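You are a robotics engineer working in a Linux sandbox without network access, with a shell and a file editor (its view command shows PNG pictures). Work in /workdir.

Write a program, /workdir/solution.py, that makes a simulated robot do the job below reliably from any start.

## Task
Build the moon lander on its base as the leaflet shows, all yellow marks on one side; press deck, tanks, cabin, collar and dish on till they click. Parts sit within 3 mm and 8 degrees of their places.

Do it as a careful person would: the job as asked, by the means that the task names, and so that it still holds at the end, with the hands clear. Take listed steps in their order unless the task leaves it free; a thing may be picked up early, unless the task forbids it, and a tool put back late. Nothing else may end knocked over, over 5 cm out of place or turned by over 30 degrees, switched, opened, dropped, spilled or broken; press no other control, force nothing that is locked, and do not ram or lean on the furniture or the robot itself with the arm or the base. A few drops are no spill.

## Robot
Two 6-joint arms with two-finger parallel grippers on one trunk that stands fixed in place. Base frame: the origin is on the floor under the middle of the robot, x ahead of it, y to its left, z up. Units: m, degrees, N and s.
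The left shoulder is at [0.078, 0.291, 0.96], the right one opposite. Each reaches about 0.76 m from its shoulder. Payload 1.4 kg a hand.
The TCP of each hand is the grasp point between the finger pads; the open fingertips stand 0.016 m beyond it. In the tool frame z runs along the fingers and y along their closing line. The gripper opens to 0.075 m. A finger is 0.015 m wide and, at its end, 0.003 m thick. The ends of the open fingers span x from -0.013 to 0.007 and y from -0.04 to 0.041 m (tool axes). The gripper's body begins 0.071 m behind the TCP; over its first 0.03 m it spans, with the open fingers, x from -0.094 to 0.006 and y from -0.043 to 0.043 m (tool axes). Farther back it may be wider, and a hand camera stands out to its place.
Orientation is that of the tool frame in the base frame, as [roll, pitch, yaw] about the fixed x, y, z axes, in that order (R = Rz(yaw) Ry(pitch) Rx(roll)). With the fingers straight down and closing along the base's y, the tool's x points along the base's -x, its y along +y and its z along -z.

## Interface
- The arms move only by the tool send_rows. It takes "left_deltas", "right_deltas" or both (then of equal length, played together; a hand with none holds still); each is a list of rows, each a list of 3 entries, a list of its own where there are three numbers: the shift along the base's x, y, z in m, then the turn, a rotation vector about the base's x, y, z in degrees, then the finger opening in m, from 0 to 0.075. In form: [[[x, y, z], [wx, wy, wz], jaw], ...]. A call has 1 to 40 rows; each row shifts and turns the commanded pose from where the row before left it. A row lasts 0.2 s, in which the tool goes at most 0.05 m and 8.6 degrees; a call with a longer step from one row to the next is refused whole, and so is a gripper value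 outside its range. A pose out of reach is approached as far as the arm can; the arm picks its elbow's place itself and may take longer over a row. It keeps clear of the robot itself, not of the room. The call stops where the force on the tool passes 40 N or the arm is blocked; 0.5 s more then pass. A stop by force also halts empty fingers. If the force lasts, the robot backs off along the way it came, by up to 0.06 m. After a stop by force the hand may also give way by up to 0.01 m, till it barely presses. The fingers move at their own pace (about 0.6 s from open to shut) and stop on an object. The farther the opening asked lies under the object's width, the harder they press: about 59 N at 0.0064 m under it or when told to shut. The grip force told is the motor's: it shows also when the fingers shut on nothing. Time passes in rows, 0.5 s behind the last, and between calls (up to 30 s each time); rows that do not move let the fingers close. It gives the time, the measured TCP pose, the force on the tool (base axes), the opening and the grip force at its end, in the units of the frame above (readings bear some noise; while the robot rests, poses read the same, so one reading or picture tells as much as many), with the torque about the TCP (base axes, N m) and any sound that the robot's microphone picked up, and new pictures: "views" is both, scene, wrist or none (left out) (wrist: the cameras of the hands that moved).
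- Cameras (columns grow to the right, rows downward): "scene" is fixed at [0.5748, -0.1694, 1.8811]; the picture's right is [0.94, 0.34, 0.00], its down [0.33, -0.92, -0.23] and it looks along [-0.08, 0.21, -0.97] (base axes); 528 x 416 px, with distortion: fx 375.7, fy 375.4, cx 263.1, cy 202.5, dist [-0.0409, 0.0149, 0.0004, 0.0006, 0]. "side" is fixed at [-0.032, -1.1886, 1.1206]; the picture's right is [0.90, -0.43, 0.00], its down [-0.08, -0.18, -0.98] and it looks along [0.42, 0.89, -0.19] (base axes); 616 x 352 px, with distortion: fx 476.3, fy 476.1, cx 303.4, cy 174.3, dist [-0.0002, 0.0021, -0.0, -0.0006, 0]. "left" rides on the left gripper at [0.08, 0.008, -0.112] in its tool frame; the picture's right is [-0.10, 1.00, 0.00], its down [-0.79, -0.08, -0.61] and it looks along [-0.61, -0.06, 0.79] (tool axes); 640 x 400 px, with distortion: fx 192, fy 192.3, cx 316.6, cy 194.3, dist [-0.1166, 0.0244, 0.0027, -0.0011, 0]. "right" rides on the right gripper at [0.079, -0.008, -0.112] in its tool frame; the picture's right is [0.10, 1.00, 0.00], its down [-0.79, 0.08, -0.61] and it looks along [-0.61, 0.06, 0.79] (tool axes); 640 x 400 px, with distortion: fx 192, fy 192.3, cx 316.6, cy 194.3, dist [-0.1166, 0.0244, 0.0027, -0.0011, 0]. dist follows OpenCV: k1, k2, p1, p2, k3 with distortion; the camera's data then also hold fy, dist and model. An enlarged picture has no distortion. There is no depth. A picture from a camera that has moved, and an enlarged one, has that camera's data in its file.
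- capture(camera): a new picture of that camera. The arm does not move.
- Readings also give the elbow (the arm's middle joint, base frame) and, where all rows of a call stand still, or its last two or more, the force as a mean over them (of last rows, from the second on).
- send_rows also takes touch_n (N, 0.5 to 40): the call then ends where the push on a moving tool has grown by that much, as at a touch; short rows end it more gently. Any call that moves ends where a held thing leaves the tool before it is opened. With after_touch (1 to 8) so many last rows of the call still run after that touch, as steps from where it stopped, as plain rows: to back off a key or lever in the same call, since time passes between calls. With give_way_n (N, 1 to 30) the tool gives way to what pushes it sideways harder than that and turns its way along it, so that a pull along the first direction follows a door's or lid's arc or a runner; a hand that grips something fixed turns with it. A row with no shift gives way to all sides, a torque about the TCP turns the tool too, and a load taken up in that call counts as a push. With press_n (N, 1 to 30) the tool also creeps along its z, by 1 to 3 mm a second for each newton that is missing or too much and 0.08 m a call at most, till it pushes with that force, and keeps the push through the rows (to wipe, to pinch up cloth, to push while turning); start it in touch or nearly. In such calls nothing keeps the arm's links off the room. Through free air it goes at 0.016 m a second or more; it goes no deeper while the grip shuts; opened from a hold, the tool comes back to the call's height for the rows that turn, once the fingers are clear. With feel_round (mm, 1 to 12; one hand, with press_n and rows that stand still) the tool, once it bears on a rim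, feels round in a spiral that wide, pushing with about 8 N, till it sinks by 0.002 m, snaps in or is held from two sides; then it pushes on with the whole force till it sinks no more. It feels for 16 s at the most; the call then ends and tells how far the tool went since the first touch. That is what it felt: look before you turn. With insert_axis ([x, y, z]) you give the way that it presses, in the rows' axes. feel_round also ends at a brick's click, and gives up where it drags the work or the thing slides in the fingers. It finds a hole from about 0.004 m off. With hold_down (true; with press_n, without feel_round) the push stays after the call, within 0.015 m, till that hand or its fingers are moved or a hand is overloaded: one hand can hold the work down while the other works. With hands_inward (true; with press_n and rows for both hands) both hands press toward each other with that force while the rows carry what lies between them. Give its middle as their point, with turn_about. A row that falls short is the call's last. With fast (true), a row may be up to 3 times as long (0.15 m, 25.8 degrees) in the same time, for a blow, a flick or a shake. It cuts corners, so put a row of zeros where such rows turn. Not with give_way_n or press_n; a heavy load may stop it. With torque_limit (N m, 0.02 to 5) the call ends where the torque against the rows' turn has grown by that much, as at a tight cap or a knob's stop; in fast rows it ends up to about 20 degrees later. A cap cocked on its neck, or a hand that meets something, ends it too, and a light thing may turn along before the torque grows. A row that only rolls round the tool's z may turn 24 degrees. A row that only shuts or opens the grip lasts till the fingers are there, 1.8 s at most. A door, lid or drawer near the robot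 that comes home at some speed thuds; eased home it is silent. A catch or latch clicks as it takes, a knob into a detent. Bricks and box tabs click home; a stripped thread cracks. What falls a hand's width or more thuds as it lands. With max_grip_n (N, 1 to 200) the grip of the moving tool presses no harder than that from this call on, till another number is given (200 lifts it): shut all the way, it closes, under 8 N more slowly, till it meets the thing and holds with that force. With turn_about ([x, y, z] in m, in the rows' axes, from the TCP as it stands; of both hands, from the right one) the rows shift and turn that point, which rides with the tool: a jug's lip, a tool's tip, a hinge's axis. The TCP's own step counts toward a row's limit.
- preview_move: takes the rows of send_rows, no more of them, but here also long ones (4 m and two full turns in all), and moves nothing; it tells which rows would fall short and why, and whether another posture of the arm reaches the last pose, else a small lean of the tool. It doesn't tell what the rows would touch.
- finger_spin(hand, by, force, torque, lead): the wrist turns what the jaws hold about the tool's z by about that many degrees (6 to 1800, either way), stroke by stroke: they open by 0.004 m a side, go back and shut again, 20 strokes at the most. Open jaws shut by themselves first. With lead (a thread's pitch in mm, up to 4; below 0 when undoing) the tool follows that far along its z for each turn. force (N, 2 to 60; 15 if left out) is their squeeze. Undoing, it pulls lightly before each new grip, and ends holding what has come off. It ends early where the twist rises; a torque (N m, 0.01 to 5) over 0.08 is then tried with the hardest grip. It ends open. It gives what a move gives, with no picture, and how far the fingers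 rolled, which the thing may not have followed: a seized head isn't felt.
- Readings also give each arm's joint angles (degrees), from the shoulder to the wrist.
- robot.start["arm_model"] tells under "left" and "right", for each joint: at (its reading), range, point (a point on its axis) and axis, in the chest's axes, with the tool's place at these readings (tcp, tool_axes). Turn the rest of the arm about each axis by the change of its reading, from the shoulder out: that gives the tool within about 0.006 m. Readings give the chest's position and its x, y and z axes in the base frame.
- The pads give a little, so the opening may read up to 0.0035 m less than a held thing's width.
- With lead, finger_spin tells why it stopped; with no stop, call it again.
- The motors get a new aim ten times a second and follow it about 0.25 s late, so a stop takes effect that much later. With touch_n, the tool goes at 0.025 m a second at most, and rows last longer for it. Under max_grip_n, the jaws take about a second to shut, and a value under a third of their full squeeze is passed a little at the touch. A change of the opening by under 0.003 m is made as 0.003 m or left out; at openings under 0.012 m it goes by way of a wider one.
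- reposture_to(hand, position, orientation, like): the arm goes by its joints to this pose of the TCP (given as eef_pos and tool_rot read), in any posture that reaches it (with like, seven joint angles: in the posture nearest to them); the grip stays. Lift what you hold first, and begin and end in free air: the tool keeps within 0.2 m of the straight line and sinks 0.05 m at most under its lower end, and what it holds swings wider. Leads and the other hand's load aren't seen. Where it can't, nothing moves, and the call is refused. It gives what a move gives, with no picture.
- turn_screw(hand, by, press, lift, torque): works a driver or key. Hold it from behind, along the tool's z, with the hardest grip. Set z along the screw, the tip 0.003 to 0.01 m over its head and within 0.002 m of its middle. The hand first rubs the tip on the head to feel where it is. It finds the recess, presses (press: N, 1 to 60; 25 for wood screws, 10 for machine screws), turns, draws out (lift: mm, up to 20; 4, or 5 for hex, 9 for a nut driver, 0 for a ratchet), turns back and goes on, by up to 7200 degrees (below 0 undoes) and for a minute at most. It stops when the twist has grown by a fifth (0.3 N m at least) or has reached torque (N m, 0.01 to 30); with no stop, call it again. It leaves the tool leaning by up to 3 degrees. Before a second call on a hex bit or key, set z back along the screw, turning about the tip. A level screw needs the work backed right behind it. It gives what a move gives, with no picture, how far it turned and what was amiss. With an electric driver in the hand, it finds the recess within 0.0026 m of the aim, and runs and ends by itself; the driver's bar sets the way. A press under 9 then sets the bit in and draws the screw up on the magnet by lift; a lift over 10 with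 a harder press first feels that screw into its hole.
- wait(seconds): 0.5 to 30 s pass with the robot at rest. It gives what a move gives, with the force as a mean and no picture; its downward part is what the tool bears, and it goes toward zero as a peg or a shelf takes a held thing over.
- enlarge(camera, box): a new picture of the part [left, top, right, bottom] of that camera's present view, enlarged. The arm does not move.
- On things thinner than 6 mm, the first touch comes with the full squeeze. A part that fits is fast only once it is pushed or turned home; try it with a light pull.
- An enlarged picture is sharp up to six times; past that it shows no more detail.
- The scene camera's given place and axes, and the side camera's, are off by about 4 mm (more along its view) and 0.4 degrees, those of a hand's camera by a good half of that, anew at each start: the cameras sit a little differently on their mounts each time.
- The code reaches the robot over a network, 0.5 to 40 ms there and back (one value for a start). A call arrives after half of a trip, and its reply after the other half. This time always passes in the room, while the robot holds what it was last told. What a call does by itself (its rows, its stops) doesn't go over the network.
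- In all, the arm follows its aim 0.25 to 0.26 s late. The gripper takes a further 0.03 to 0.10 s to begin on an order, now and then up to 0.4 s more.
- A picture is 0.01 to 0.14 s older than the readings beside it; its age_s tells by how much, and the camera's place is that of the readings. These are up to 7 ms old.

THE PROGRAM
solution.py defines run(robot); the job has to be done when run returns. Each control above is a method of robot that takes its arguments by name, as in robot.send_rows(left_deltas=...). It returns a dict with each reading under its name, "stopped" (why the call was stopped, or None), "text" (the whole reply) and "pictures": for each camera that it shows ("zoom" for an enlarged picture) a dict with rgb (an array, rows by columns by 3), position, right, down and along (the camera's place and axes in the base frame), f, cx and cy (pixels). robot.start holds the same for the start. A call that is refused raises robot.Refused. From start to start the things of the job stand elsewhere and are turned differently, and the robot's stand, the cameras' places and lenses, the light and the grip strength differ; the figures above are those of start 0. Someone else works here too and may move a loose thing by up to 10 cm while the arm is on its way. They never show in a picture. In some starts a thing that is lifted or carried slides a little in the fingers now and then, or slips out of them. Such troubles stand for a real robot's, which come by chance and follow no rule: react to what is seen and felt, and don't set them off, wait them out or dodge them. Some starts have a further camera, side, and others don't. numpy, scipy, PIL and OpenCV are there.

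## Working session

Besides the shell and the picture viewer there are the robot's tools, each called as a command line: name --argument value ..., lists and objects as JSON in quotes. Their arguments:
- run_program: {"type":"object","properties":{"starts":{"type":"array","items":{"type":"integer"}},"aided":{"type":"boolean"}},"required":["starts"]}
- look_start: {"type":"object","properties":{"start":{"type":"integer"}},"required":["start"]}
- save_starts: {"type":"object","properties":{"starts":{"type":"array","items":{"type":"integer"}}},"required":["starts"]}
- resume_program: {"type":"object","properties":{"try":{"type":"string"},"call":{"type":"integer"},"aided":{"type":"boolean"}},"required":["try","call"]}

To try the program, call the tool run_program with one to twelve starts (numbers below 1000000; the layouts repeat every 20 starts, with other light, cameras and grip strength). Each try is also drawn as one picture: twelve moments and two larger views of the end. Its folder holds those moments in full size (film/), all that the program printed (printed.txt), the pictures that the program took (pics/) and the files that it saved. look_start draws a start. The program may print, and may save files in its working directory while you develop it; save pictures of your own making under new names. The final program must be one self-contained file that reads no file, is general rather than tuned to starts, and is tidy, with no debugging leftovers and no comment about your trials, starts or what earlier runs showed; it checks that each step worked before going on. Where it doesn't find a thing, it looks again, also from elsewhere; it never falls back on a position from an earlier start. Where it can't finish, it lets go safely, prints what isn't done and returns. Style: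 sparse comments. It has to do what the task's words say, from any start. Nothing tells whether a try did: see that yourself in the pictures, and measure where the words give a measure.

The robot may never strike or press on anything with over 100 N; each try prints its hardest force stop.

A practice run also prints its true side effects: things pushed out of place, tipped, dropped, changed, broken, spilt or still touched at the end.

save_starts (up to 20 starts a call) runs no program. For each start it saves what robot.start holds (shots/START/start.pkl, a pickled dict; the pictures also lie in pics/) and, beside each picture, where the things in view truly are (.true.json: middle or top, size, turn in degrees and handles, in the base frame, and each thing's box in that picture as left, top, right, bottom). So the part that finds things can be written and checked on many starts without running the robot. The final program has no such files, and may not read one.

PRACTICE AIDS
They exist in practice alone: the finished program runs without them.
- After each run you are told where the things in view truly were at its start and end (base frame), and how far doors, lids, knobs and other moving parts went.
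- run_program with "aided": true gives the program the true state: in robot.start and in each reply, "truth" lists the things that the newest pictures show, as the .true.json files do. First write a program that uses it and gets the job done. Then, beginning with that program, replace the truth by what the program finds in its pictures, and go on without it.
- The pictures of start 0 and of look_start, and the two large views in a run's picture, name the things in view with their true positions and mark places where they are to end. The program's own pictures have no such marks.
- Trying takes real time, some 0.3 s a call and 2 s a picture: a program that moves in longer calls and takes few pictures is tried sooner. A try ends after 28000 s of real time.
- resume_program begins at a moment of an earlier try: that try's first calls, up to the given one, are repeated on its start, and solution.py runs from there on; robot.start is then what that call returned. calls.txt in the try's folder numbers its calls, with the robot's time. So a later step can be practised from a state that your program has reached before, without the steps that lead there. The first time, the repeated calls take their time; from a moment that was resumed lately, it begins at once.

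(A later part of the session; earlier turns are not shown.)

```bash
cd /workdir; ls; ls runs | tail -20; wc -l src/*.py
```

```text
__pycache__
al.py
al.sh
am.py
an5.py
an6.py
ba.py
ba0.pkl
ba1.pkl
build.py
c1.py
c2.py
c3.py
cams0.pkl
cols.pkl
cs.py
cs2.py
d1.py
d2.py
dall.sh
dd.py
dev.py
ds.py
e1.py
e2.py
e3.py
e4.py
e5.py
e6.py
ed.py
fcal.py
fcal2.py
k0.py
k1.py
k2.py
lf.py
lg.sh
lib0.py
lib1.py
m1.py
mats.pkl
mem.py
mm.py
models_dev.py
mv.py
o1.txt
o2.txt
p1.py
p2.py
p3.py
p4.py
pics
runs
sf.py
shots
solution.py
src
src_015
src_016b
start0
sv.py
sv2.py
t1.py
t2.py
tr.py
v
vw.py
w1.py
wl.py
016_start22
016_start25
016_start27
016_start29
016_start32
016_start39
017_start40
017_start45
017_start51
017_start53
017_start55
017_start56
017_start58
018_start43
018_start44
018_start46
018_start54
018_start65
018_start76
018_start78
    92 src/a_math.py
   137 src/b_shape.py
   144 src/c_models.py
   212 src/c_parts.py
   290 src/d_view.py
   301 src/e_arm.py
   151 src/f_world.py
   258 src/g_plan.py
    57 src/h_find.py
   282 src/h_scan.py
   363 src/i_work.py
   207 src/j_job.py
  2494 total
```

```bash
cd /workdir; cat src/j_job.py
```

```text
# ---------------------------------------------------------------- the job

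SEARCH_ORDER = ("deck", "cabin", "wing", "bell", "dish", "orange tank", "white tank", "rover", "collar", "leg")
LOOKOUTS = ((0.33, 0.16, 1.04, 0), (0.34, 0.42, 1.04, 15))


class Job(Steps):
    """Works through the leaflet, and gets over what goes wrong."""

    def __init__(self, robot):
        super().__init__(robot)
        self.plan, self.failed, self.stuck, self.amiss, self.upset = None, [], [], [], False

    @property
    def holder(self):
        return next((arm for arm in self.arms if arm.part), None)

    def search(self, camera, wide, doubted=()):
        """Adds to the world what a camera shows of the things still missing; gives the room taken by the leaflet."""
        world, whole = self.world, overview(self.robot, camera, wide, self.world.mat.T)
        if world.base:
            world.follow_base(whole)
        for kind in FIXTURES:
            for thing in [] if getattr(world, kind.name) else Scan(whole, world, [world.mat]).find(kind, 1):
                setattr(world, kind.name, Thing(thing.shape, thing.T))
        scan = Scan(whole, world, world.fixtures + world.fitted(), doubted)
        for part in world.loose():
            scan.claim(part)
        for name in SEARCH_ORDER:
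            world.parts += scan.find(KINDS[name], world.missing([name]))
        world.settle_found()
        log_survey(whole, world)  #DEV
        return scan.leaflet

    def survey(self):
        """Finds the loose parts anew from above."""
        wide = take_picture(self.robot, "scene", None)
        world = self.world = self.world or World(Thing(MAT, find_mat(wide)))
        world.parts, self.plan = world.fitted() + [arm.part for arm in self.arms if arm.part], None
        world.clutter = self.search("scene", wide, world.doubted)

    def look_again(self, names):
        """Looks with the hands' cameras, from place after place, while something is missing."""
        for (x, y, z, yaw), arm in itertools.product(LOOKOUTS, self.arms):
            if self.world.missing(names) or not (self.world.base and self.world.rack):
                self.travel(arm, frame(leaning(turn(EZ, yaw * arm.side) @ EY, -EZ, 28), (x, -y * arm.side, z)))
                self.orient(arm)
                self.search(arm.name, arm.picture())

    def begin(self):
        for arm in self.arms:
            arm.resume()
            arm.follow([PARK], 0.05, hold=0)
        self.survey()
        self.look_again(KINDS)
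        if not (self.world.base and self.world.rack):
            raise Hitch("the base and the rack are not both in view")
        for arm in self.arms:
            above = apply(self.world.mat.T, np.array([-0.03, -0.16 * arm.side, 0.13]))
            self.travel(arm, frame(leaning(turn(EZ, 15 * arm.side) @ EY, -EZ, 20), above), 0.05)
            self.calibrate(arm)

    def first_move(self, parts, names):
        """A move for the uppermost of the parts that can be got at. Those of other steps are only put aside."""
        for part in sorted(parts, key=lambda part: -part.centre[2]):
            self.plan = Plan(self.world, self.arms, part, self.failed, names)
            move = self.plan.next_move(self.holder)
            if move:
                return move
            self.stuck.append(self.plan)

    def next_move(self, names):
        holder, plan, self.stuck = self.holder, self.plan, []
        if plan and (plan.part is holder.part if holder else plan.part in self.world.loose(names)):
            move = plan.next_move(holder)
            if move:
                return move
        if not holder and not self.world.loose(names):
            self.look_again(names)
        move = self.first_move([holder.part] if holder else self.world.loose(names), names)
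        for plan in [] if holder else itertools.islice(self.stuck, 6):
            move = move or self.first_move(plan.blockers(), names)
        if not move:
            raise Hitch(f"there is no way on with the {holder.part.kind.name if holder else ' or '.join(names)}")
        return move

    def advance(self, names):
        checkpoint(self)  #DEV
        move = self.next_move(names)
        part = self.plan.part
        log("==", part.kind.name, move.verb, move.arm.name, round(move.cost, 1), "q", np.round(move.arm.joints_for(move.T @ move.grip.T)), "grip", np.round(move.grip.T[:3, 3] / MM), np.round(move.grip.T[:3, 2], 1), np.round(move.grip.T[:3, 1], 1), "call", self.robot.calls)  #DEV
        try:
            getattr(self, move.verb.replace(" ", "_"))(part, move)
        except Hitch:
            self.failed.append((move.verb, move.arm, move.T @ move.grip.T))
            raise

    def recover(self):
        """Gets the hands clear, and finds out what they hold and where everything lies."""
        if self.watcher:
            self.park(self.watcher)
        for arm in sorted(self.arms, key=lambda arm: bool(arm.part)):
            if arm.part and arm.width < max(arm.grip.width - 0.0045, 0.0007):
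                arm.part = arm.grip = None
            if not arm.part and arm.jaw < arm.width + 0.002:
                arm.set_jaw(arm.width + 0.008)
            if abs(arm.q - PARK).max() > 5:
                with contextlib.suppress(Hitch):
                    (self.lift if arm.part else self.withdraw)(arm)
        if self.holder:
            with contextlib.suppress(Hitch):
                return self.measure_load(self.holder)
        self.clear_off()
        self.survey()

    def clear_off(self):
        for arm in self.arms:
            self.park(arm)

    def persist(self, step, done=lambda: True, patience=12):
        """Takes a step again and again till it is done, recovering from each hitch."""
        for _ in range(3 * patience):
            try:
                if self.upset and self.world:
                    self.recover()
                self.upset = False
                step()
            except Hitch as hitch:
                log_hitch(self)  #DEV
                self.upset, patience = True, patience - 1
                if not patience:
                    raise
                print("Trying again:", hitch)
            else:
                if done():
                    return
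        raise Hitch("the moves lead nowhere")

    def add_part(self, names):
        count = len(self.world.fitted(names))
        self.persist(lambda: len(self.world.fitted(names)) > count or self.advance(names),
                     lambda: len(self.world.fitted(names)) > count)

    def review(self):
        """Looks the lander over from both sides, and notes the parts that are not in their places."""
        sights = {part: [] for part in self.world.fitted()}
        for arm in self.arms:
            beside = self.world.base.T[:3, 3] + [-0.15, -0.2 * arm.side, 0.22]
            self.travel(arm, frame(leaning(turn(EZ, 50 * arm.side) @ EY, -EZ, 40), beside))
            self.orient(arm)
            view = arm.picture(np.vstack([part.corners for part in sights]))
            self.locate(arm, [(view, [self.world.base, *sights])])
            for part in sights:
                sights[part].append(Sight(view, part.shape, self.blockers(arm, part)))
        self.amiss = [part for part in sights if not self.in_place(part, sights[part])]

    def build(self):
        for names in STEPS:
            while len(self.world.fitted(names)) < sum(len(KINDS[name].seats) for name in names):
                self.add_part(names)
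        self.persist(self.review, patience=3)

    def mend(self):
        """Fits those parts anew that were found amiss and can still be taken off."""
        parts = [part for part in self.amiss if part.kind.name in ("rover", "leg", "wing")]
        if parts:
            for part in parts:
                part.seat = None
            self.upset = True
            self.build()

    def put_away(self):
        """Sets down what a hand still holds, or at least lowers it to the mat before letting go."""
        with contextlib.suppress(Hitch):
            self.plan = None
            self.persist(lambda: self.holder and self.advance(()), lambda: not self.holder, 2)
        arm = self.holder
        for point in self.world.clearings(arm.part) if arm else ():
            T = frame(leaning(EY, -EZ, 20))
            low = np.vstack([hand_at(T, arm.width), apply(T @ inv(arm.grip.T), arm.part.shape.corners)])[:, 2].min()
            with contextlib.suppress(Hitch):
                self.travel(arm, shifted(T, point + (HOVER - low) * EZ))
                self.lift(arm, 0.003 - HOVER)
                self.let_go(arm, arm.width + 0.012)
                return self.lift(arm)

    def left_to_do(self):
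        done = [part.kind.name for part in self.world.fitted() if part not in self.amiss] if self.world else []
        return [name for name, kind in KINDS.items() for _ in kind.seats[done.count(name):]]


def run(robot):
    job = Job(robot)
    try:
        job.persist(job.begin, patience=3)
        job.build()
        job.mend()
    except Hitch as hitch:
        print("Giving up:", hitch)
    if job.world:
        job.put_away()
        with contextlib.suppress(Hitch):
            job.persist(job.clear_off, patience=3)
    left = job.left_to_do()
    print("Not fitted: " + ", ".join(left) if left else "The lander is built.")
```

```bash
cd /workdir; cat src/i_work.py
```

```text
# ---------------------------------------------------------------- moving and looking

class Handling:
    """Moves the arms among the things, and measures with their cameras."""

    def __init__(self, robot):
        self.robot, self.world, self.watcher = Controls(robot), None, None
        self.arms = [Arm(self.robot, name) for name in HANDS]

    def other(self, arm):
        return self.arms[self.arms[0] is arm]

    def carried(self):
        for arm in self.arms:
            if arm.part:
                arm.part.T = arm.load

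    def route(self, arm, q, jaw):
        """Postures that lead to q, with the least detour that keeps clear of everything."""
        self.carried()
        things = self.world.things(arm.part) + arm_things(self.other(arm), self.other(arm).links)
        some = [np.flatnonzero(SIDES)[k::3] for k in (0, 1)] + [SIDES == 0]
        balls = np.vstack([hand_at(np.eye(4), width, k) for width, k in zip((arm.width, jaw, jaw), some)])
        radii = np.concatenate([RADII[k] for k in some])
        if arm.part:
            points = apply(inv(arm.grip.T), arm.part.shape.sample(80))
            balls, radii = np.vstack([balls, points]), np.r_[radii, np.zeros(len(points))]
        detours = [np.array([-out, -up, 0, 0, 0, 0.0]) for out in (0, 20) for up in (0, 4, 8, 14, 22, 32)]
        best = -np.inf, None
        for first, last in sorted(itertools.product(detours, detours), key=lambda pair: abs(np.array(pair)).sum()):
            corners = [arm.links, arm.links + first, q + last, q]
            path = np.vstack([corners[:1]] + [np.linspace(a, b, int((abs(b - a) / [4.5, 2.8, 4, 7, 7, 8]).max()) + 2)[1:]
                                              for a, b in zip(corners, corners[1:]) if (a != b).any()])
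            tested = np.vstack([np.linspace(*path[:2], 6), path[2:-2], np.linspace(*path[-2:], 6)])
            at = apply(arm.pose_at(tested), balls)
            gap = np.minimum(gaps(at, radii, things, 0.03), gaps(forearm(arm.side, tested), np.full(5, 0.045), things, 0.03)).min(1)
            need = [0.7 * gap[k] + 0.25 * norm(at - at[k]).min(1) for k in (0, -1)]
            spare = (gap - np.minimum(np.min(need, 0), 0.028)).min()
            if spare > best[0]:
                best = spare, path[1:]
            if spare > -0.001:
                break
        log("  route", arm.name, "spare", round(best[0] / MM, 1), "rows", len(best[1]), first[:2], last[:2])  #DEV
        if best[0] < -0.022:
            raise Hitch(f"the {arm.name} arm finds no free way")
        return best[1]

    def park(self, arm):
        if self.watcher is arm:
            self.watcher = None
        if abs(arm.q - PARK).max() > 5:
            arm.trim = np.eye(4)
            arm.follow(self.route(arm, PARK, arm.width), hold=0)

    def travel(self, arm, T, jaw=None, alone=True):
        if alone:
            self.park(self.other(arm))
        arm.trim = np.eye(4)
        arm.follow(self.route(arm, arm.nearest(T), arm.width if jaw is None else jaw), jaw)

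    def blockers(self, arm, *but):
        """What may hide something from an arm's camera, apart from its own hand."""
        things = [self.world.base, self.world.rack] + self.world.parts
        return ([(t.shape, t.T, 0.0 if t.seat is not None or not t.kind else 0.001) for t in things
                 if t and t not in but and t is not arm.part]
                + [(shape, T, 0.001) for shape, T in self.other(arm).shapes()])

    def locate(self, arm, marks):
        """Finds where the arm's camera is; marks pairs its views with things whose places are known."""
        self.carried()
        prior, sights = arm.pose @ arm.mount, []
        for view, things in marks:
            view = copy.copy(view)
            if arm.part:
                view.riders = view.riders + [(arm.part.shape, inv(prior) @ arm.load, 0.001)]
            sights += [Sight(view, t.shape, self.blockers(arm, t), t.T) for t in things]
        found = seek(sights, prior, arm.camera_spread())
        if found.score < 0.25:
            raise Hitch(f"the {arm.name} camera does not show what it should")
        arm.learn(found.T, 4 * found.cov)
        for view, _ in marks:
            view.T = found.T

    def orient(self, arm):
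        self.locate(arm, [(arm.picture(), self.world.fixtures + self.world.fitted(["deck"]))])

    def calibrate(self, arm):
        """Finds how the camera sits on the hand, by the fingers."""
        tips = np.array([[0, y * arm.width / 2, z] for y in (-1, 1) for z in (0.016, -0.02)])
        view = arm.picture(apply(arm.pose, tips), 0.012)
        view.riders = []
        sights = [Sight(view, shape, [], T) for shape, T in hand_shapes(np.eye(4), arm.width)[:2]]
        found = fit(sights, arm.mount, spread(2.5, 0)[:, :3])
        if found.score > 0.35:
            arm.mount = found.T
        self.orient(arm)

    def inspect(self, arm, part, shift=3.0, degrees=4.0):
        """Measures a part that lies free."""
        view = arm.picture(part.corners, 0.004 * shift)
        level = angle(part.T[:3, 2], EZ) < 3 and part.kind.name != "leg"
        root = hinged(part.T, frame(p=part.centre), [shift, shift, 1 if level else 2],
                      [1 if level else degrees] * 2 + [degrees])
        found = seek([Sight(view, part.shape, self.blockers(arm, part))], part.T, root)
        if found.score < 0.33:
            self.world.doubted.append(copy.copy(part))
            raise Hitch(f"the {part.kind.name} is not where it was")
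        part.T = found.T

    def measure_load(self, arm, sights=None):
        """Measures how the part sits in the fingers."""
        self.carried()
        part = arm.part
        sights = sights or [Sight(arm.picture(part.corners, 0.008), part.shape, self.blockers(arm))]
        found = seek(sights, part.T, hinged(part.T, arm.pose @ frame(p=PAD), [1.5, 0.8, 1.5], [2.5, 4, 2.5]))
        if found.count >= 25:
            if found.score < 0.3:
                raise Hitch(f"the {part.kind.name} is not seen in the hand")
            part.T, arm.grip = found.T, replace(arm.grip, T=inv(found.T) @ arm.pose)

    def in_place(self, part, sights):
        """Whether the part sits where it should, as far as the sights show it."""
        found = fit(sights, part.T, spread(1.5, 2.5))
        log("  CHECK", part.kind.name, round(found.score, 2), found.count, np.round(part.off(found.T) / [MM, 1], 1))  #DEV
        return found.count < 60 or found.score > 0.2 and (part.off(found.T) < (0.003, 8)).all()

    def close(self, arm, part, grip):
        arm.set_jaw(0)
        log("  closed on", round(arm.width / MM, 1), "of", round(grip.width / MM, 1))  #DEV
        if not max(grip.width - 0.0045, 0.0007) < arm.width < grip.width + 0.003:
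            raise Hitch(f"the fingers missed the {part.kind.name}")
        held = inv(arm.pose) @ part.T
        planned = inv(grip.T)
        held = frame(swing(held[:3, :3] @ planned[1, :3], EY)) @ held
        held = shifted(held, -apply(held @ grip.T, PAD)[1] * EY)
        arm.part, arm.grip = part, Grip(inv(held), grip.width, 0.0, grip.firm)

    def let_go(self, arm, opening):
        self.carried()
        arm.send([arm.rest()] * 2)
        arm.set_jaw(opening)
        arm.part = arm.grip = None

    def lift(self, arm, by=HOVER):
        arm.follow(arm.straight(raised(arm.pose, by)), hold=1)

    def withdraw(self, arm):
        """Takes the empty hand away: upwards, or backwards where a finger lies under something."""
        self.carried()
        things, T = self.world.things() + arm_things(self.other(arm), self.other(arm).links), arm.pose
        ways = np.array([EZ, -T[:3, 2]])[:, None] * np.linspace(0.002, HOVER, 12)[:, None]
        up, back = gaps(hand_at(T, arm.width) + ways[:, :, None], RADII, things, 0.002).min((1, 2))
        arm.follow(arm.straight(backed(T) if back > up + 0.001 else raised(T, HOVER)), hold=1)


# ---------------------------------------------------------------- the steps of a plan

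class Steps(Handling):

    def pick(self, part, move):
        arm, grip = move.arm, move.grip
        part.T = move.T
        self.travel(arm, raised(part.T @ grip.T, HOVER), move.opening)
        self.orient(arm)
        self.inspect(arm, part)
        goal = part.T @ grip.T
        if norm(between(arm.pose, goal)[:2]) > 0.003:
            arm.follow(arm.straight(raised(goal, HOVER - 0.005)), hold=1)
        arm.follow(arm.straight(raised(goal, 0.004), 0.007))
        self.inspect(arm, part, 1.5, 2.0)
        arm.settle(self.world.above_ground(part.T @ grip.T, arm.width), 0.002)
        self.close(arm, part, grip)
        self.lift(arm)
        self.measure_load(arm)

    def set_down(self, part, move):
        arm, ground = move.arm, self.world.mat.T[2, 3]
        place = move.T @ move.grip.T @ inv(arm.grip.T)
        place = raised(place, ground - apply(place, part.shape.corners)[:, 2].min())
        self.travel(arm, raised(place @ arm.grip.T, HOVER))
        self.orient(arm)
        self.measure_load(arm)
        arm.follow(arm.straight(raised(place @ arm.grip.T, 0.004), 0.007))
        self.sink(arm, apply(arm.load, part.shape.corners)[:, 2].min() - ground + 0.002)
        self.let_go(arm, move.opening)
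        part.T = shifted(move.T, (part.centre - apply(move.T, part.shape.centre)) * [1, 1, 0])
        self.lift(arm)

    def sink(self, arm, by):
        """Lowers the hand by the shoulder alone, so that the wrist stays as it is."""
        step = -by / leverage(arm.side, arm.links, arm.pose[:3, 3])[2, 1] * np.eye(6)[1]
        arm.follow(arm.links + step * np.linspace(0, 1, int(abs(by) / 0.003) + 2)[1:, None])

    def meet(self, taker, giver, error):
        """The taker measures the offered part: a turn is put down to the giver's grip, a shift to its own arm."""
        part, pivot = giver.part, giver.pose @ frame(p=PAD)
        sight = Sight(taker.picture(part.corners, 0.004 * error + 0.004), part.shape, self.blockers(taker, part))
        found = seek([sight], part.T, hinged(part.T, pivot, error, error))
        if found.score < 0.33:
            raise Hitch(f"the {taker.name} camera does not show the {part.kind.name}")
        moved = apply(found.T @ inv(part.T), pivot[:3, 3]) - pivot[:3, 3]
        taker.trim, part.T = shifted(taker.trim, -moved), shifted(found.T, -moved)
        giver.grip = replace(giver.grip, T=inv(part.T) @ giver.pose)

    def hand_over(self, part, move):
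        taker, giver, grip = move.arm, self.other(move.arm), move.grip
        self.travel(giver, move.T @ giver.grip.T)
        self.measure_load(giver)
        self.travel(taker, backed(part.T @ grip.T), move.opening, alone=False)
        for back, error in ((0.014, 5.0), (0.0, 1.5), (0.0, 1.0)):
            self.meet(taker, giver, error)
            goal = backed(part.T @ grip.T, back)
            if norm(between(taker.pose, goal)[:3]) > 0.005:
                taker.follow(taker.straight(goal, 0.006))
            taker.settle(goal, 0.0012 + back / 5)
        self.close(taker, part, grip)
        giver.part = None
        self.let_go(giver, giver.grip.width + 0.008)
        giver.follow(giver.straight(backed(giver.pose)), hold=0)
        self.park(giver)
        self.measure_load(taker)

    def post_watcher(self, holder, seat):
        """Has the free arm look on from the side."""
        arm = self.other(holder)
        T = vantage(arm, holder, seat, self.world)
        try:
            if T is not None:
                self.travel(arm, T, alone=False)
                self.orient(arm)
                self.watcher = arm
        except Hitch:
            self.park(arm)

    def watch(self, worker, part, seat):
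        """Close views of a part and its seat from both arms, each camera placed by what carries the seat."""
        self.carried()
        carrier, sights = self.world.carrier(part.kind), []
        socket = apply(part.T, part.shape.corners[norm(part.shape.corners[:, :2]) < 0.07])
        near = [carrier] + ([self.world.carrier(carrier.kind)] if carrier.kind and carrier.kind.round else [])
        built = [self.world.base] + [thing for thing in self.world.fitted() if thing is not part]
        for arm in filter(None, (worker, self.watcher)):
            view = arm.picture(np.vstack([socket, seat[:3, 3]]), 0.016 if arm is worker else 0.03)
            wide = [] if carrier.kind else [(arm.picture(), self.world.fixtures)]
            for marks in (near, built):
                with contextlib.suppress(Hitch):
                    self.locate(arm, [(view, marks)] + wide)
                    sights.append(Sight(view, part.shape, self.blockers(arm, part)))
                    break
        if not sights:
            raise Hitch(f"no camera shows the seat of the {part.kind.name}")
        return sights

    def study(self, arm, seat):
        """The pose of the part in the hand, in the axes of its seat."""
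        self.measure_load(arm, self.watch(arm, arm.part, seat))
        found = inv(seat) @ arm.load
        log("  STUDY", np.round(found[:3, 3] / MM, 2), np.round(np.degrees(rotvec(found[:3, :3])), 1), "F", arm.force, "grip", np.round(arm.grip.T[:3, 3] / MM, 1))  #DEV
        return found

    def align(self, arm, seat, aside):
        """Brings the socket to where lowering the shoulder takes it onto the peg, or a little aside."""
        kind = arm.part.kind
        top = apply(seat, kind.peg * EZ) + aside
        for attempt in range(14):
            found = self.study(arm, seat)
            mouth = arm.load[:3, 3]
            J = leverage(arm.side, arm.links, mouth)[:3, :3]
            slant = J[:, 1] / J[2, 1]
            height = mouth[2] - top[2]
            miss = (mouth - top - (height + 0.0007) * slant)[:2]
            turned = np.degrees(norm(rotvec(found[:3, :3])[:2 if kind.round else 3]))
            log("  miss", np.round(miss / MM, 2), "height", round(height / MM, 1), "turned", round(turned, 1))  #DEV
            if norm(miss) < (0.8 + 0.06 * attempt) * MM and turned < 2 + 0.15 * attempt and height < 0.012:
                break
            goal = shifted(seat, top - seat[:3, 3] + 0.007 * slant) @ arm.grip.T
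            if height > 0.016 or turned > 1.8 + 0.15 * attempt:
                arm.follow(arm.straight(raised(goal, 0.002), 0.006))
                continue
            flat = J[:2] - np.outer(slant[:2], J[2])
            step = np.zeros(6)
            step[[0, 2]] = np.linalg.solve(flat[:, [0, 2]], -miss)
            step[:3] *= norm(flat.T) * abs(step[:3]) > 0.0004
            after = height + J[2] @ step[:3]
            if not 0.0025 < after < 0.011:
                step[1] = (0.007 - after) / J[2, 1]
            arm.follow([arm.links + step])
        return height

    def engage(self, arm, seat):
        """Lowers the socket onto its peg. It is aimed short, as the wrist lets it slide on till it drops in."""
        kind = arm.part.kind
        slide = sliding(arm.side, arm.links, arm.load[:3, 3])
        for extra in (0, 1.2, -1.2, 0, 2.2, -2.2):
            by = self.align(arm, seat, -(2.8 * slide + extra * unit(slide)) * MM) + min(kind.peg, 0.008)
            for step in range(4):
                if step % 2 and above < 0.0022 and norm(aside) < 0.002:
                    self.push(arm, seat, (6,))
                else:
                    self.sink(arm, by)
                found = self.study(arm, seat)
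                aside, above = seat[:3, :2] @ found[:2, 3], found[2, 3] - kind.peg
                log("  NOTE sunk", step, "along", round(aside @ unit(slide) / MM, 1), "across", round(np.cross(aside, unit(slide))[2] / MM, 1), "above", round(above / MM, 1), "slide", round(norm(slide), 2))  #DEV
                if above < -0.0015 and norm(aside) < (0.006 if kind.name == "bell" else 0.0027):
                    return found
                coming = np.clip(aside @ unit(slide), -0.007 * norm(slide), 0) * unit(slide)
                if norm(aside - coming) > 0.0018 + max(above - 0.001, 0) * 0.5:
                    break
                by = max(above, 0) + 0.007
            self.sink(arm, min(above, 0) - 0.012)
        raise Hitch(f"the {kind.name} does not find its peg")

    def push(self, arm, seat, forces):
        """Aims the part at its seat, and then past it with each force in turn, till it clicks."""
        mouth, clicks = apply(inv(arm.pose), arm.load[:3, 3]), self.robot.clicks
        q = arm.trimmed(shifted(arm.load, seat[:3, 3] - arm.load[:3, 3]) @ arm.grip.T, mouth, 180)
        lead = q + arm.drag.mean(0) + np.ptp(arm.drag, axis=0) / 2 * np.eye(6)[1]
        past = windup(arm.side, q, seat[:3, 3], -EZ)
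        aims, reached = list(np.linspace(arm.aim, lead, 4)[1:]), 0
        for force in forces:
            aims += [lead + f * past for f in [*np.arange(reached, force, 2.5), force, force]]
            try:
                arm.send(aims)
            except Stop:
                return
            log("  pushed", force, "F", arm.force)  #DEV
            aims, reached = [], force
            if self.robot.clicks > clicks:
                break
        arm.send([lead + f * past for f in np.linspace(reached, 1, int(reached / 6) + 2)[1:]])

    def drive_home(self, arm, seat):
        kind, clicks = arm.part.kind, self.robot.clicks
        if self.engage(arm, seat)[2, 3] > 0.014:
            arm.follow(arm.straight(raised(seat, 0.004) @ arm.grip.T, 0.004))
            self.study(arm, seat)
        for attempt in range(3):
            if self.robot.clicks == clicks:
                self.push(arm, seat, (13, 19, 25, 31) if kind.clicks else (4 + 4 * attempt,))
            height = self.study(arm, seat)[2, 3]
            if self.robot.clicks > clicks if kind.clicks else height < 0.0013:
                return
        raise Hitch(f"the {kind.name} does not go home")

    def fit(self, part, move):
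        arm, kind, seat, clicks = move.arm, part.kind, move.T, self.robot.clicks
        self.travel(arm, raised(seat, kind.peg + 0.025) @ arm.grip.T)
        self.orient(arm)
        self.post_watcher(arm, seat)
        try:
            self.drive_home(arm, seat)
        except Hitch:
            if not (kind.clicks and self.robot.clicks > clicks):
                raise
        self.let_go(arm, move.opening)
        part.T, part.seat = seat, move.seat
        self.withdraw(arm)
        if not kind.clicks and not self.in_place(part, self.watch(arm, part, seat)):
            part.seat = None
            raise Hitch(f"the {kind.name} did not stay on its seat")
        self.park(self.other(arm))
```

```bash
cd /workdir; cat src/c_parts.py src/f_world.py
```

```text
# ---------------------------------------------------------------- the hand and its grips, in tool axes

FINGER = line((16, -4.7, 2.9, 0), (-10.6, -29.7, 7.5, 0.8), (-36, -58, 18, 3.1), (-47, -80, 22, 4), (-59, -94, 22, 4.5))
PAD, EYE = line((-1, 0, 10), (80, 0, -112)) * MM
WIDEST = 0.075


def finger_shape(side):
    s = Shape()
    rings = [line((6.7, 0, z), (6.7, side * thick, z), (back, side * thick, z), (back, side * recess, z))[::side]
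             for z, back, thick, recess in FINGER]
    for upper, lower in zip(rings[1:], rings):
        s.loft("dark", upper, lower, creases=False)
    return s.finish()


def palm_shape():
    s = Shape(5.0)
    s.block("dark", 52, 48, -88, -56, x=-44)
    s.lathe("dark", (36, -230), (36, -88), n=8, x=-44)
    return s.finish()


def camera_shape():
    s = Shape(5.0)
    s.block("dark", 44, 6, -131, -119, x=36)
    s.block("dark", 13, 21, -137, -111, x=89)
    return s.finish()


def link_shape():
    s = Shape(100.0)
    s.lathe("white", (30, -62), (65, -27), (65, 27), (30, 62), n=10)
    return s.finish()


def hand_balls():
    """Balls that fill the hand: centre, radius and the side to which each moves with the opening."""
    balls, z = [], 14.6
    while z > -52:
        back, thick = (np.interp(-z, -FINGER[:, 0], FINGER[:, k]) for k in (1, 2))
        r = thick / 2
        for x, side in itertools.product(np.linspace(back + r, 6.7 - r, int((6.7 - back) / (1.9 * r)) + 2), (-1, 1)):
            balls.append((x, side * r, z, r, side))
        z -= 1.6 * r
    balls += [(x, y, -70, 17, 0) for x in (-82, -56, -31, -6) for y in (-33, -11, 11, 33)]
    balls += [(-90, 11 * side, -54, 7, side) for side in (-1, 1)]
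    balls += [(x, 0, -125, 9, 0) for x in (0, 20, 40, 60)] + [(89, y, -124, 17, 0) for y in (-8, 8)]
    balls += [(-44, 0, -110, 34, 0), (-44, 0, -170, 56, 0)]
    balls = np.array(balls)
    return balls[:, :3] * MM, balls[:, 3] * MM, balls[:, 4]


FINGERS = {side: finger_shape(side) for side in (-1, 1)}
PALM, CAMERA, LINK = palm_shape(), camera_shape(), link_shape()
BALLS, RADII, SIDES = hand_balls()


def hand_shapes(T, opening):
    return [(shape, T @ frame(p=side * opening / 2 * EY)) for side, shape in FINGERS.items()] + [(PALM, T), (CAMERA, T)]


def hand_at(T, opening, some=slice(None)):
    """Centres of the hand's balls for tool poses T."""
    local = BALLS[some] + np.asarray(opening)[..., None, None] / 2 * SIDES[some, None] * EY
    return local @ np.swapaxes(T[..., :3, :3], -1, -2) + T[..., None, :3, 3]


@dataclass
class Grip:
    """The tool's pose in a part's axes; a firm grip is one with which the part can be fitted."""
    T: np.ndarray
    width: float
    cost: float = 0.0
    firm: bool = True

    def tipped(self, degrees):
        """The tool's poses when it is tipped about the line between its pads."""
        return self.T @ frame(turn(EY, degrees), PAD) @ frame(p=-PAD)


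def leaning(closing, down, lean):
    return turn(closing, -lean) @ np.stack([np.cross(closing, down), closing, down], 1)


LEANS = (-30, -20, -10, 0, 8, 16, 23, 29, 35, 40, 45, 50)
STEEP = (-135, -120, -105, -90, -75, -62, -52, -44, -37, 58, 68, 79, 90, 105, 120, 135)


def grips_from_above(width, headings, floors, leans=LEANS, cost=0.0, back=0.0):
    """Grips across the part's axis with the fingertips down to each floor; higher floors cost more."""
    grips = []
    for spin, (k, floor), lean in itertools.product(headings, enumerate(floors), leans):
        R = leaning(turn(EZ, spin) @ EY, -EZ, lean)
        tips = (line((6.7, 0, 16), (-4.7, 0, 16)) * MM - PAD) @ R[2]
        T = frame(R, turn(EZ, spin) @ [-back * MM, 0, floor * MM - tips.min()] - R @ PAD)
        grips.append(Grip(T, width * MM, cost + 0.4 * k + min(((lean - 15) / 45) ** 2, 2), abs(lean) < 60))
    return grips


def grips_around(centre, closing, down, width, leans, cost=0.0, firm=False):
    """Grips at a point, with the hand either way round."""
    grips = []
    for side, lean in itertools.product((1, -1), leans):
        R = leaning(side * unit(closing), unit(down), lean)
        grips.append(Grip(frame(R, np.multiply(centre, MM) - R @ PAD), width * MM, cost + ((lean - 10) / 45) ** 2, firm))
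    return grips


def across(centre, width, axis=EZ, count=6):
    """Ways to pinch a round piece."""
    return [(centre, swing(EZ, axis) @ turn(EZ, 180 * k / count) @ EY, width) for k in range(count)]


def leg_pinches():
    strut = [across(KNEE + share * (ANKLE - KNEE), width, ANKLE - KNEE) for share, width in ((0.3, 5.9), (0.68, 4.1))]
    return sum(strut, [((0, 0, 6.9), EY, 15.7), ((0, 0, 6.9), EZ, 13.75)] + across(ANKLE - EZ, 20))


def leg_grips():
    strut = unit(ANKLE - KNEE)
    grips = grips_from_above(15.7, (0, 180), (3,))
    grips += grips_from_above(20.2, (45, 135, 225, 315), (3,), LEANS[6:], 1.5)
    grips += grips_from_above(15.7, (90, 270), (7,), LEANS[8:], 2.0, 3.4)
    grips += grips_around((0, 1, 6.9), EZ, -EY, 13.75, (0, 15, 30, 42), 0.3)
    for (share, width), roll in itertools.product(((0.3, 5.9), (0.68, 4.1)), (0, 20, -20, 60, 120, 180, -60, -90, 90)):
        down = turn(strut, roll) @ -EY
        grips += grips_around(KNEE + share * (ANKLE - KNEE) - 1.5 * down, np.cross(down, strut), down, width,
                              (-15, 5, 25, 40) if abs(roll) <= 20 else (5, 30), 0.5 * (roll != 0))
    return grips


def wing_grips():
    grips = grips_from_above(17.8, (0, 180), (3,))
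    grips += grips_from_above(21.8, (45, 135, 225, 315), (5,), LEANS[6:], 1.5, 2.5)
    grips += grips_from_above(15.8, (90, 270), (6,), LEANS[7:], 1.0, 3.5)
    for side in (-1, 1):
        grips += grips_around((36, -13 * side, 1), EZ, (-0.4, side, 0), 2, (-15, 10), 1.5, True)
    return grips


# ---------------------------------------------------------------- parts and their places

@dataclass(eq=False)
class Kind:
    """A sort of part: the ways round it fits, what carries it, its seats there and the height of their peg.
    Where its grips are of no use, it is pinched from any side: at a point, along a line, over a width."""
    name: str
    shape: Shape
    ways: int
    carrier: str
    seats: list
    peg: float
    clicks: bool
    grips: list
    pinches: list
    rests: list = field(default_factory=lambda: [np.eye(3)])

    @property
    def round(self):
        return self.ways > 2

    @property
    def spins(self):
        return frame(turn(EZ, np.arange(self.ways) * 360 / self.ways))

    def spare_grips(self):
        return [Grip(frame(R, np.multiply(centre, MM) - R @ (PAD + off * MM)), width * MM, 2 + norm(off) / 5, False)
                for centre, closing, width in self.pinches for side in (1, -1) for off in line((0, 0, 0), (0, 0, 2.5), (4.5, 0, 1))
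                for R in leaning(side * closing, swing(EZ, closing) @ EX, np.arange(0, 360, 10))]


def seat(z, out=0, spin=0):
    return frame(turn(EZ, spin)) @ frame(p=np.array([out, 0, z]) * MM)


def tank_kind(colour, spin):
    grips = grips_from_above(26.1, (0,), (4, 9, 13)) + grips_from_above(26.1, (0,), (5,), STEEP)
    grips += grips_around((0, 0, 14), EZ, EX, 28, (0,), 1.5)
    return Kind(colour + " tank", tank_shape(colour), 24, "deck", [seat(11.9, 40, spin + a) for a in (0, 180)],
                8 * MM, True, grips, [((0, 0, 13), EY, 26.1), ((0, 0, 14), EZ, 28)], [np.eye(3), turn(EY, 93)])


MAT, BASE, RACK = mat_shape(), base_shape(), rack_shape()
KINDS = {kind.name: kind for kind in (
    Kind("rover", rover_shape(), 2, "base", [frame(turn(EZ, 90), (-0.077, 0, 0.016))], 5.4 * MM, False,
         grips_from_above(34, (90,), (4, 7)) + grips_from_above(16, (0,), (10.5,), cost=0.7),
         [((0, 0, 10), EX, 34), ((0, 0, 13.5), EY, 16), ((0, 0, 9), EZ, 18)]),
    Kind("bell", bell_shape(), 24, "base", [seat(24)], 49.7 * MM, False, grips_from_above(30.2, (0,), (24,)),
         [((0, 0, 29), EY, 30.2)]),
    Kind("deck", deck_shape(), 1, "base", [seat(58.3)], 15.4 * MM, True,
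         grips_from_above(33.8, (0, 90, 180, 270), (22,))
         + grips_from_above(43.6, (45, 135, 225, 315), (22,), LEANS[5:], 2.0), across((0, 0, 32), 33.8, count=2)),
    Kind("leg", leg_shape(), 1, "deck", [seat(12.1, 52, a) for a in (45, 135, 225, 315)], 9.6 * MM, False,
         leg_grips(), leg_pinches(), [turn(EX, 91.5), np.eye(3)]),
    tank_kind("white", 0),
    tank_kind("orange", 90),
    Kind("cabin", cabin_shape(), 1, "deck", [seat(41.75)], 9.25 * MM, True,
         grips_from_above(54.2, [a for a in range(0, 360, 30) if a % 180], (8, 14), LEANS[2:]),
         across((0, 0, 20), 54.2, count=12)),
    Kind("wing", wing_shape(), 1, "cabin", [seat(4.76, 41.05, a) for a in (90, 270)], 11.2 * MM, False,
         wing_grips(), [((0, 0, 7), EY, 17.8), ((0, 0, 7), EZ, 13.75)]),
    Kind("collar", collar_shape(), 24, "cabin", [seat(40)], 6.85 * MM, True,
         grips_from_above(28.2, (0,), (2.5,), LEANS + STEEP), [((0, 0, 7), EY, 28.2)]),
    Kind("dish", dish_shape(), 24, "collar", [seat(13.15)], 8.05 * MM, True, grips_from_above(38, (0,), (11,), LEANS + STEEP),
         [((0, 0, 19), EY, 38), ((0, 0, 6), EY, 20)], [np.eye(3), turn(EY, 61)]))}
FIXTURES = Kind("base", BASE, 1, "", [], 0, False, [], []), Kind("rack", RACK, 2, "", [], 0, False, [], [])
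STEPS = (("rover", "bell"), ("deck",), ("leg",), ("white tank", "orange tank"), ("cabin",), ("wing",), ("collar",),
         ("dish",))


# ---------------------------------------------------------------- the room

@dataclass(eq=False)
class Thing:
    """Something in the room. A part has a kind and, once it is fitted, the number of its seat.
    Plans may cut into the ground by its give; the hand is then kept that much higher."""
    shape: Shape
    T: np.ndarray
    kind: Kind = None
    seat: int = None
    give: float = 0.0

    @property
    def corners(self):
        return apply(self.T, self.shape.corners)

    @property
    def centre(self):
        return apply(self.T, self.shape.centre)

    def off(self, T):
        """By how much the part's middle is shifted, and the part turned, at another pose."""
        turned = angle(self.T[:3, 2], T[:3, 2]) if self.kind.round else np.degrees(norm(between(self.T, T)[3:]))
        return np.array([norm(apply(T, self.shape.centre) - self.centre), turned])


def box_thing(low, high, T=np.eye(4)):
    (x, y, _), (a, b, _) = np.add(high, low) / 2 / MM, np.subtract(high, low) / 2 / MM
    s = Shape(100.0)
    s.block("wood", a, b, low[2] / MM, high[2] / MM, x=x, y=y)
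    return Thing(s.finish(), T)


def gaps(balls, radii, things, far):
    """The least gap between each set of balls and each thing, up to far."""
    sets, reach = balls.reshape(-1, len(radii), 3), radii[:, None] + far
    out = np.full((len(sets), len(things)), far)
    low, high = (sets - reach).min(1), (sets + reach).max(1)
    for k, thing in enumerate(things):
        corners = thing.corners
        a, b = corners.min(0), corners.max(0)
        rows = np.flatnonzero(((low < b) & (high > a)).all(1))
        if len(rows):
            near = sets[rows]
            i, j = np.nonzero(((near > a - reach) & (near < b + reach)).all(2))
            np.minimum.at(out[:, k], rows[i], thing.shape.distance(apply(inv(thing.T), near[i, j])) - radii[j])
    return out.reshape(balls.shape[:-2] + (len(things),))


def arm_things(arm, q):
    """The room that an arm's hand and forearm take up in a posture."""
    hand = [Thing(*item) for item in hand_shapes(arm.pose_at(q), arm.width)]
    return hand + [Thing(LINK, frame(p=point)) for point in forearm(arm.side, q)]


def hidden(eyes, targets, things):
    """Whether something lies between each eye and its target."""
    points = targets[..., None, :] + (eyes - targets)[..., None, :] * np.linspace(0.12, 1, 16)[:, None]
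    return (gaps(points, np.zeros(16), things, 0.002) < 0.002).any(-1)


def crowding(T, opening, things, ways, least=0.0008, easy=0.006):
    """The cost of having the hand at each pose, and on its way there, among the things."""
    cost, give = np.zeros(len(T)), [thing.give for thing in things]
    for first in range(0, len(T), 150):
        some = slice(first, first + 150)
        balls = hand_at(T[some], opening[some])
        gap = np.minimum(gaps(balls[None] + ways[:, some, None], RADII, things, easy).min(0) + give, easy)
        cost[some] = np.where(gap < least, np.inf, 2 * (1 - gap / easy) ** 2).sum(1)
    return cost


class World:
    """What is known of the table: its fixtures, the parts, and what merely is in the way, as the robot's stand and the wall."""

    def __init__(self, mat, base=None, rack=None):
        self.mat, self.base, self.rack = mat, base, rack
        self.table = box_thing((-0.3, -1, -0.1), (1, 1, MAT.low[2]), mat.T)
        self.mat.give = self.table.give = 0.002
        self.room = [self.table, box_thing((-0.2, -0.39, 0.7), (0.16, 0.39, 0.875)),
                     box_thing((-1, 0.7, -0.1), (1, 0.9, 1), mat.T)]
        self.parts, self.clutter, self.doubted = [], [], []

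    @property
    def fixtures(self):
        return [thing for thing in (self.mat, self.base, self.rack) if thing]

    def things(self, *but):
        return [t for t in self.fixtures + self.parts + self.clutter + self.room if t not in but]

    def loose(self, names=KINDS):
        return [part for part in self.parts if part.seat is None and part.kind.name in names]

    def fitted(self, names=KINDS):
        return [part for part in self.parts if part.seat is not None and part.kind.name in names]

    def above_ground(self, T, opening):
        """The tool's pose, raised where it would touch the mat or the table."""
        return raised(T, 0.001 - gaps(hand_at(T, opening), RADII, [self.mat, self.table], 0.001).min())

    def missing(self, names):
        return sum(len(KINDS[name].seats) for name in names) - len(self.loose(names) + self.fitted(names))

    def carrier(self, kind):
        return self.base if kind.carrier == "base" else self.fitted([kind.carrier])[0]

    def seats(self, kind):
        """The poses of the free seats for a kind of part, by their numbers."""
        taken = [part.seat for part in self.fitted([kind.name])]
        return {k: self.carrier(kind).T @ T for k, T in enumerate(kind.seats) if k not in taken}

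    def follow_base(self, view):
        """Finds the base again; if it has been pushed, so has all that is built on it."""
        built = [self.base] + self.fitted()
        sight = Sight(view, BASE, [(part.shape, part.T, 0.0) for part in built[1:]])
        found = seek([sight], self.base.T, spread(8, 5)[:, [0, 1, 5]])
        log("  NOTE base", round(found.score, 2), np.round(between(self.base.T, found.T) / MM, 1))  #DEV
        if found.score > 0.4 and norm(apply(found.T, BASE.corners) - self.base.corners).max() > 0.002:
            push = found.T @ inv(self.base.T)
            for thing in built:
                thing.T = push @ thing.T

    def settle_found(self):
        """Counts parts as fitted that are found on their seats and need no click."""
        for part in self.loose():
            kind = part.kind
            if not kind.clicks and (kind.carrier == "base" or self.fitted([kind.carrier])):
                for (k, T), spin in itertools.product(self.seats(kind).items(), kind.spins):
                    if (part.off(T @ spin) < (0.003, 8)).all():
                        part.T, part.seat = T @ spin, k

    def clearings(self, part, shunned=(), count=10):
        """Points of the mat, well apart and away from the shunned ones, that have room for the part."""
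        span = norm((part.shape.corners - part.shape.centre) @ part.kind.rests[0][:2].T).max()
        inset = min(span + 0.004, 0.042)
        x, y = np.meshgrid(*(np.arange(inset - half, half - inset, 0.008) for half in MAT.high[:2]))
        points = apply(self.mat.T, np.stack([x, y, 0 * x], -1).reshape(-1, 3))
        room = np.full(len(points), span + 0.05)
        for thing in self.things(part, self.mat, *self.room):
            outline = cv2.convexHull(thing.corners[:, :2].astype(np.float32))
            near = np.flatnonzero(norm((points - thing.centre)[:, :2]) < thing.shape.radius + room)
            room[near] = np.minimum(room[near], [-cv2.pointPolygonTest(outline, p, True) for p in points[near, :2]])
        merit, chosen = np.where(room > span + 0.005, room - 0.03 * points[:, 0], -np.inf), []
        for point in shunned:
            merit[norm(points - point) < 0.1 + span] -= 0.1
        while len(chosen) < count and np.isfinite(merit.max()):
            chosen.append(points[merit.argmax()])
            merit[norm(points - chosen[-1]) < 0.085] = -np.inf
        return chosen
```

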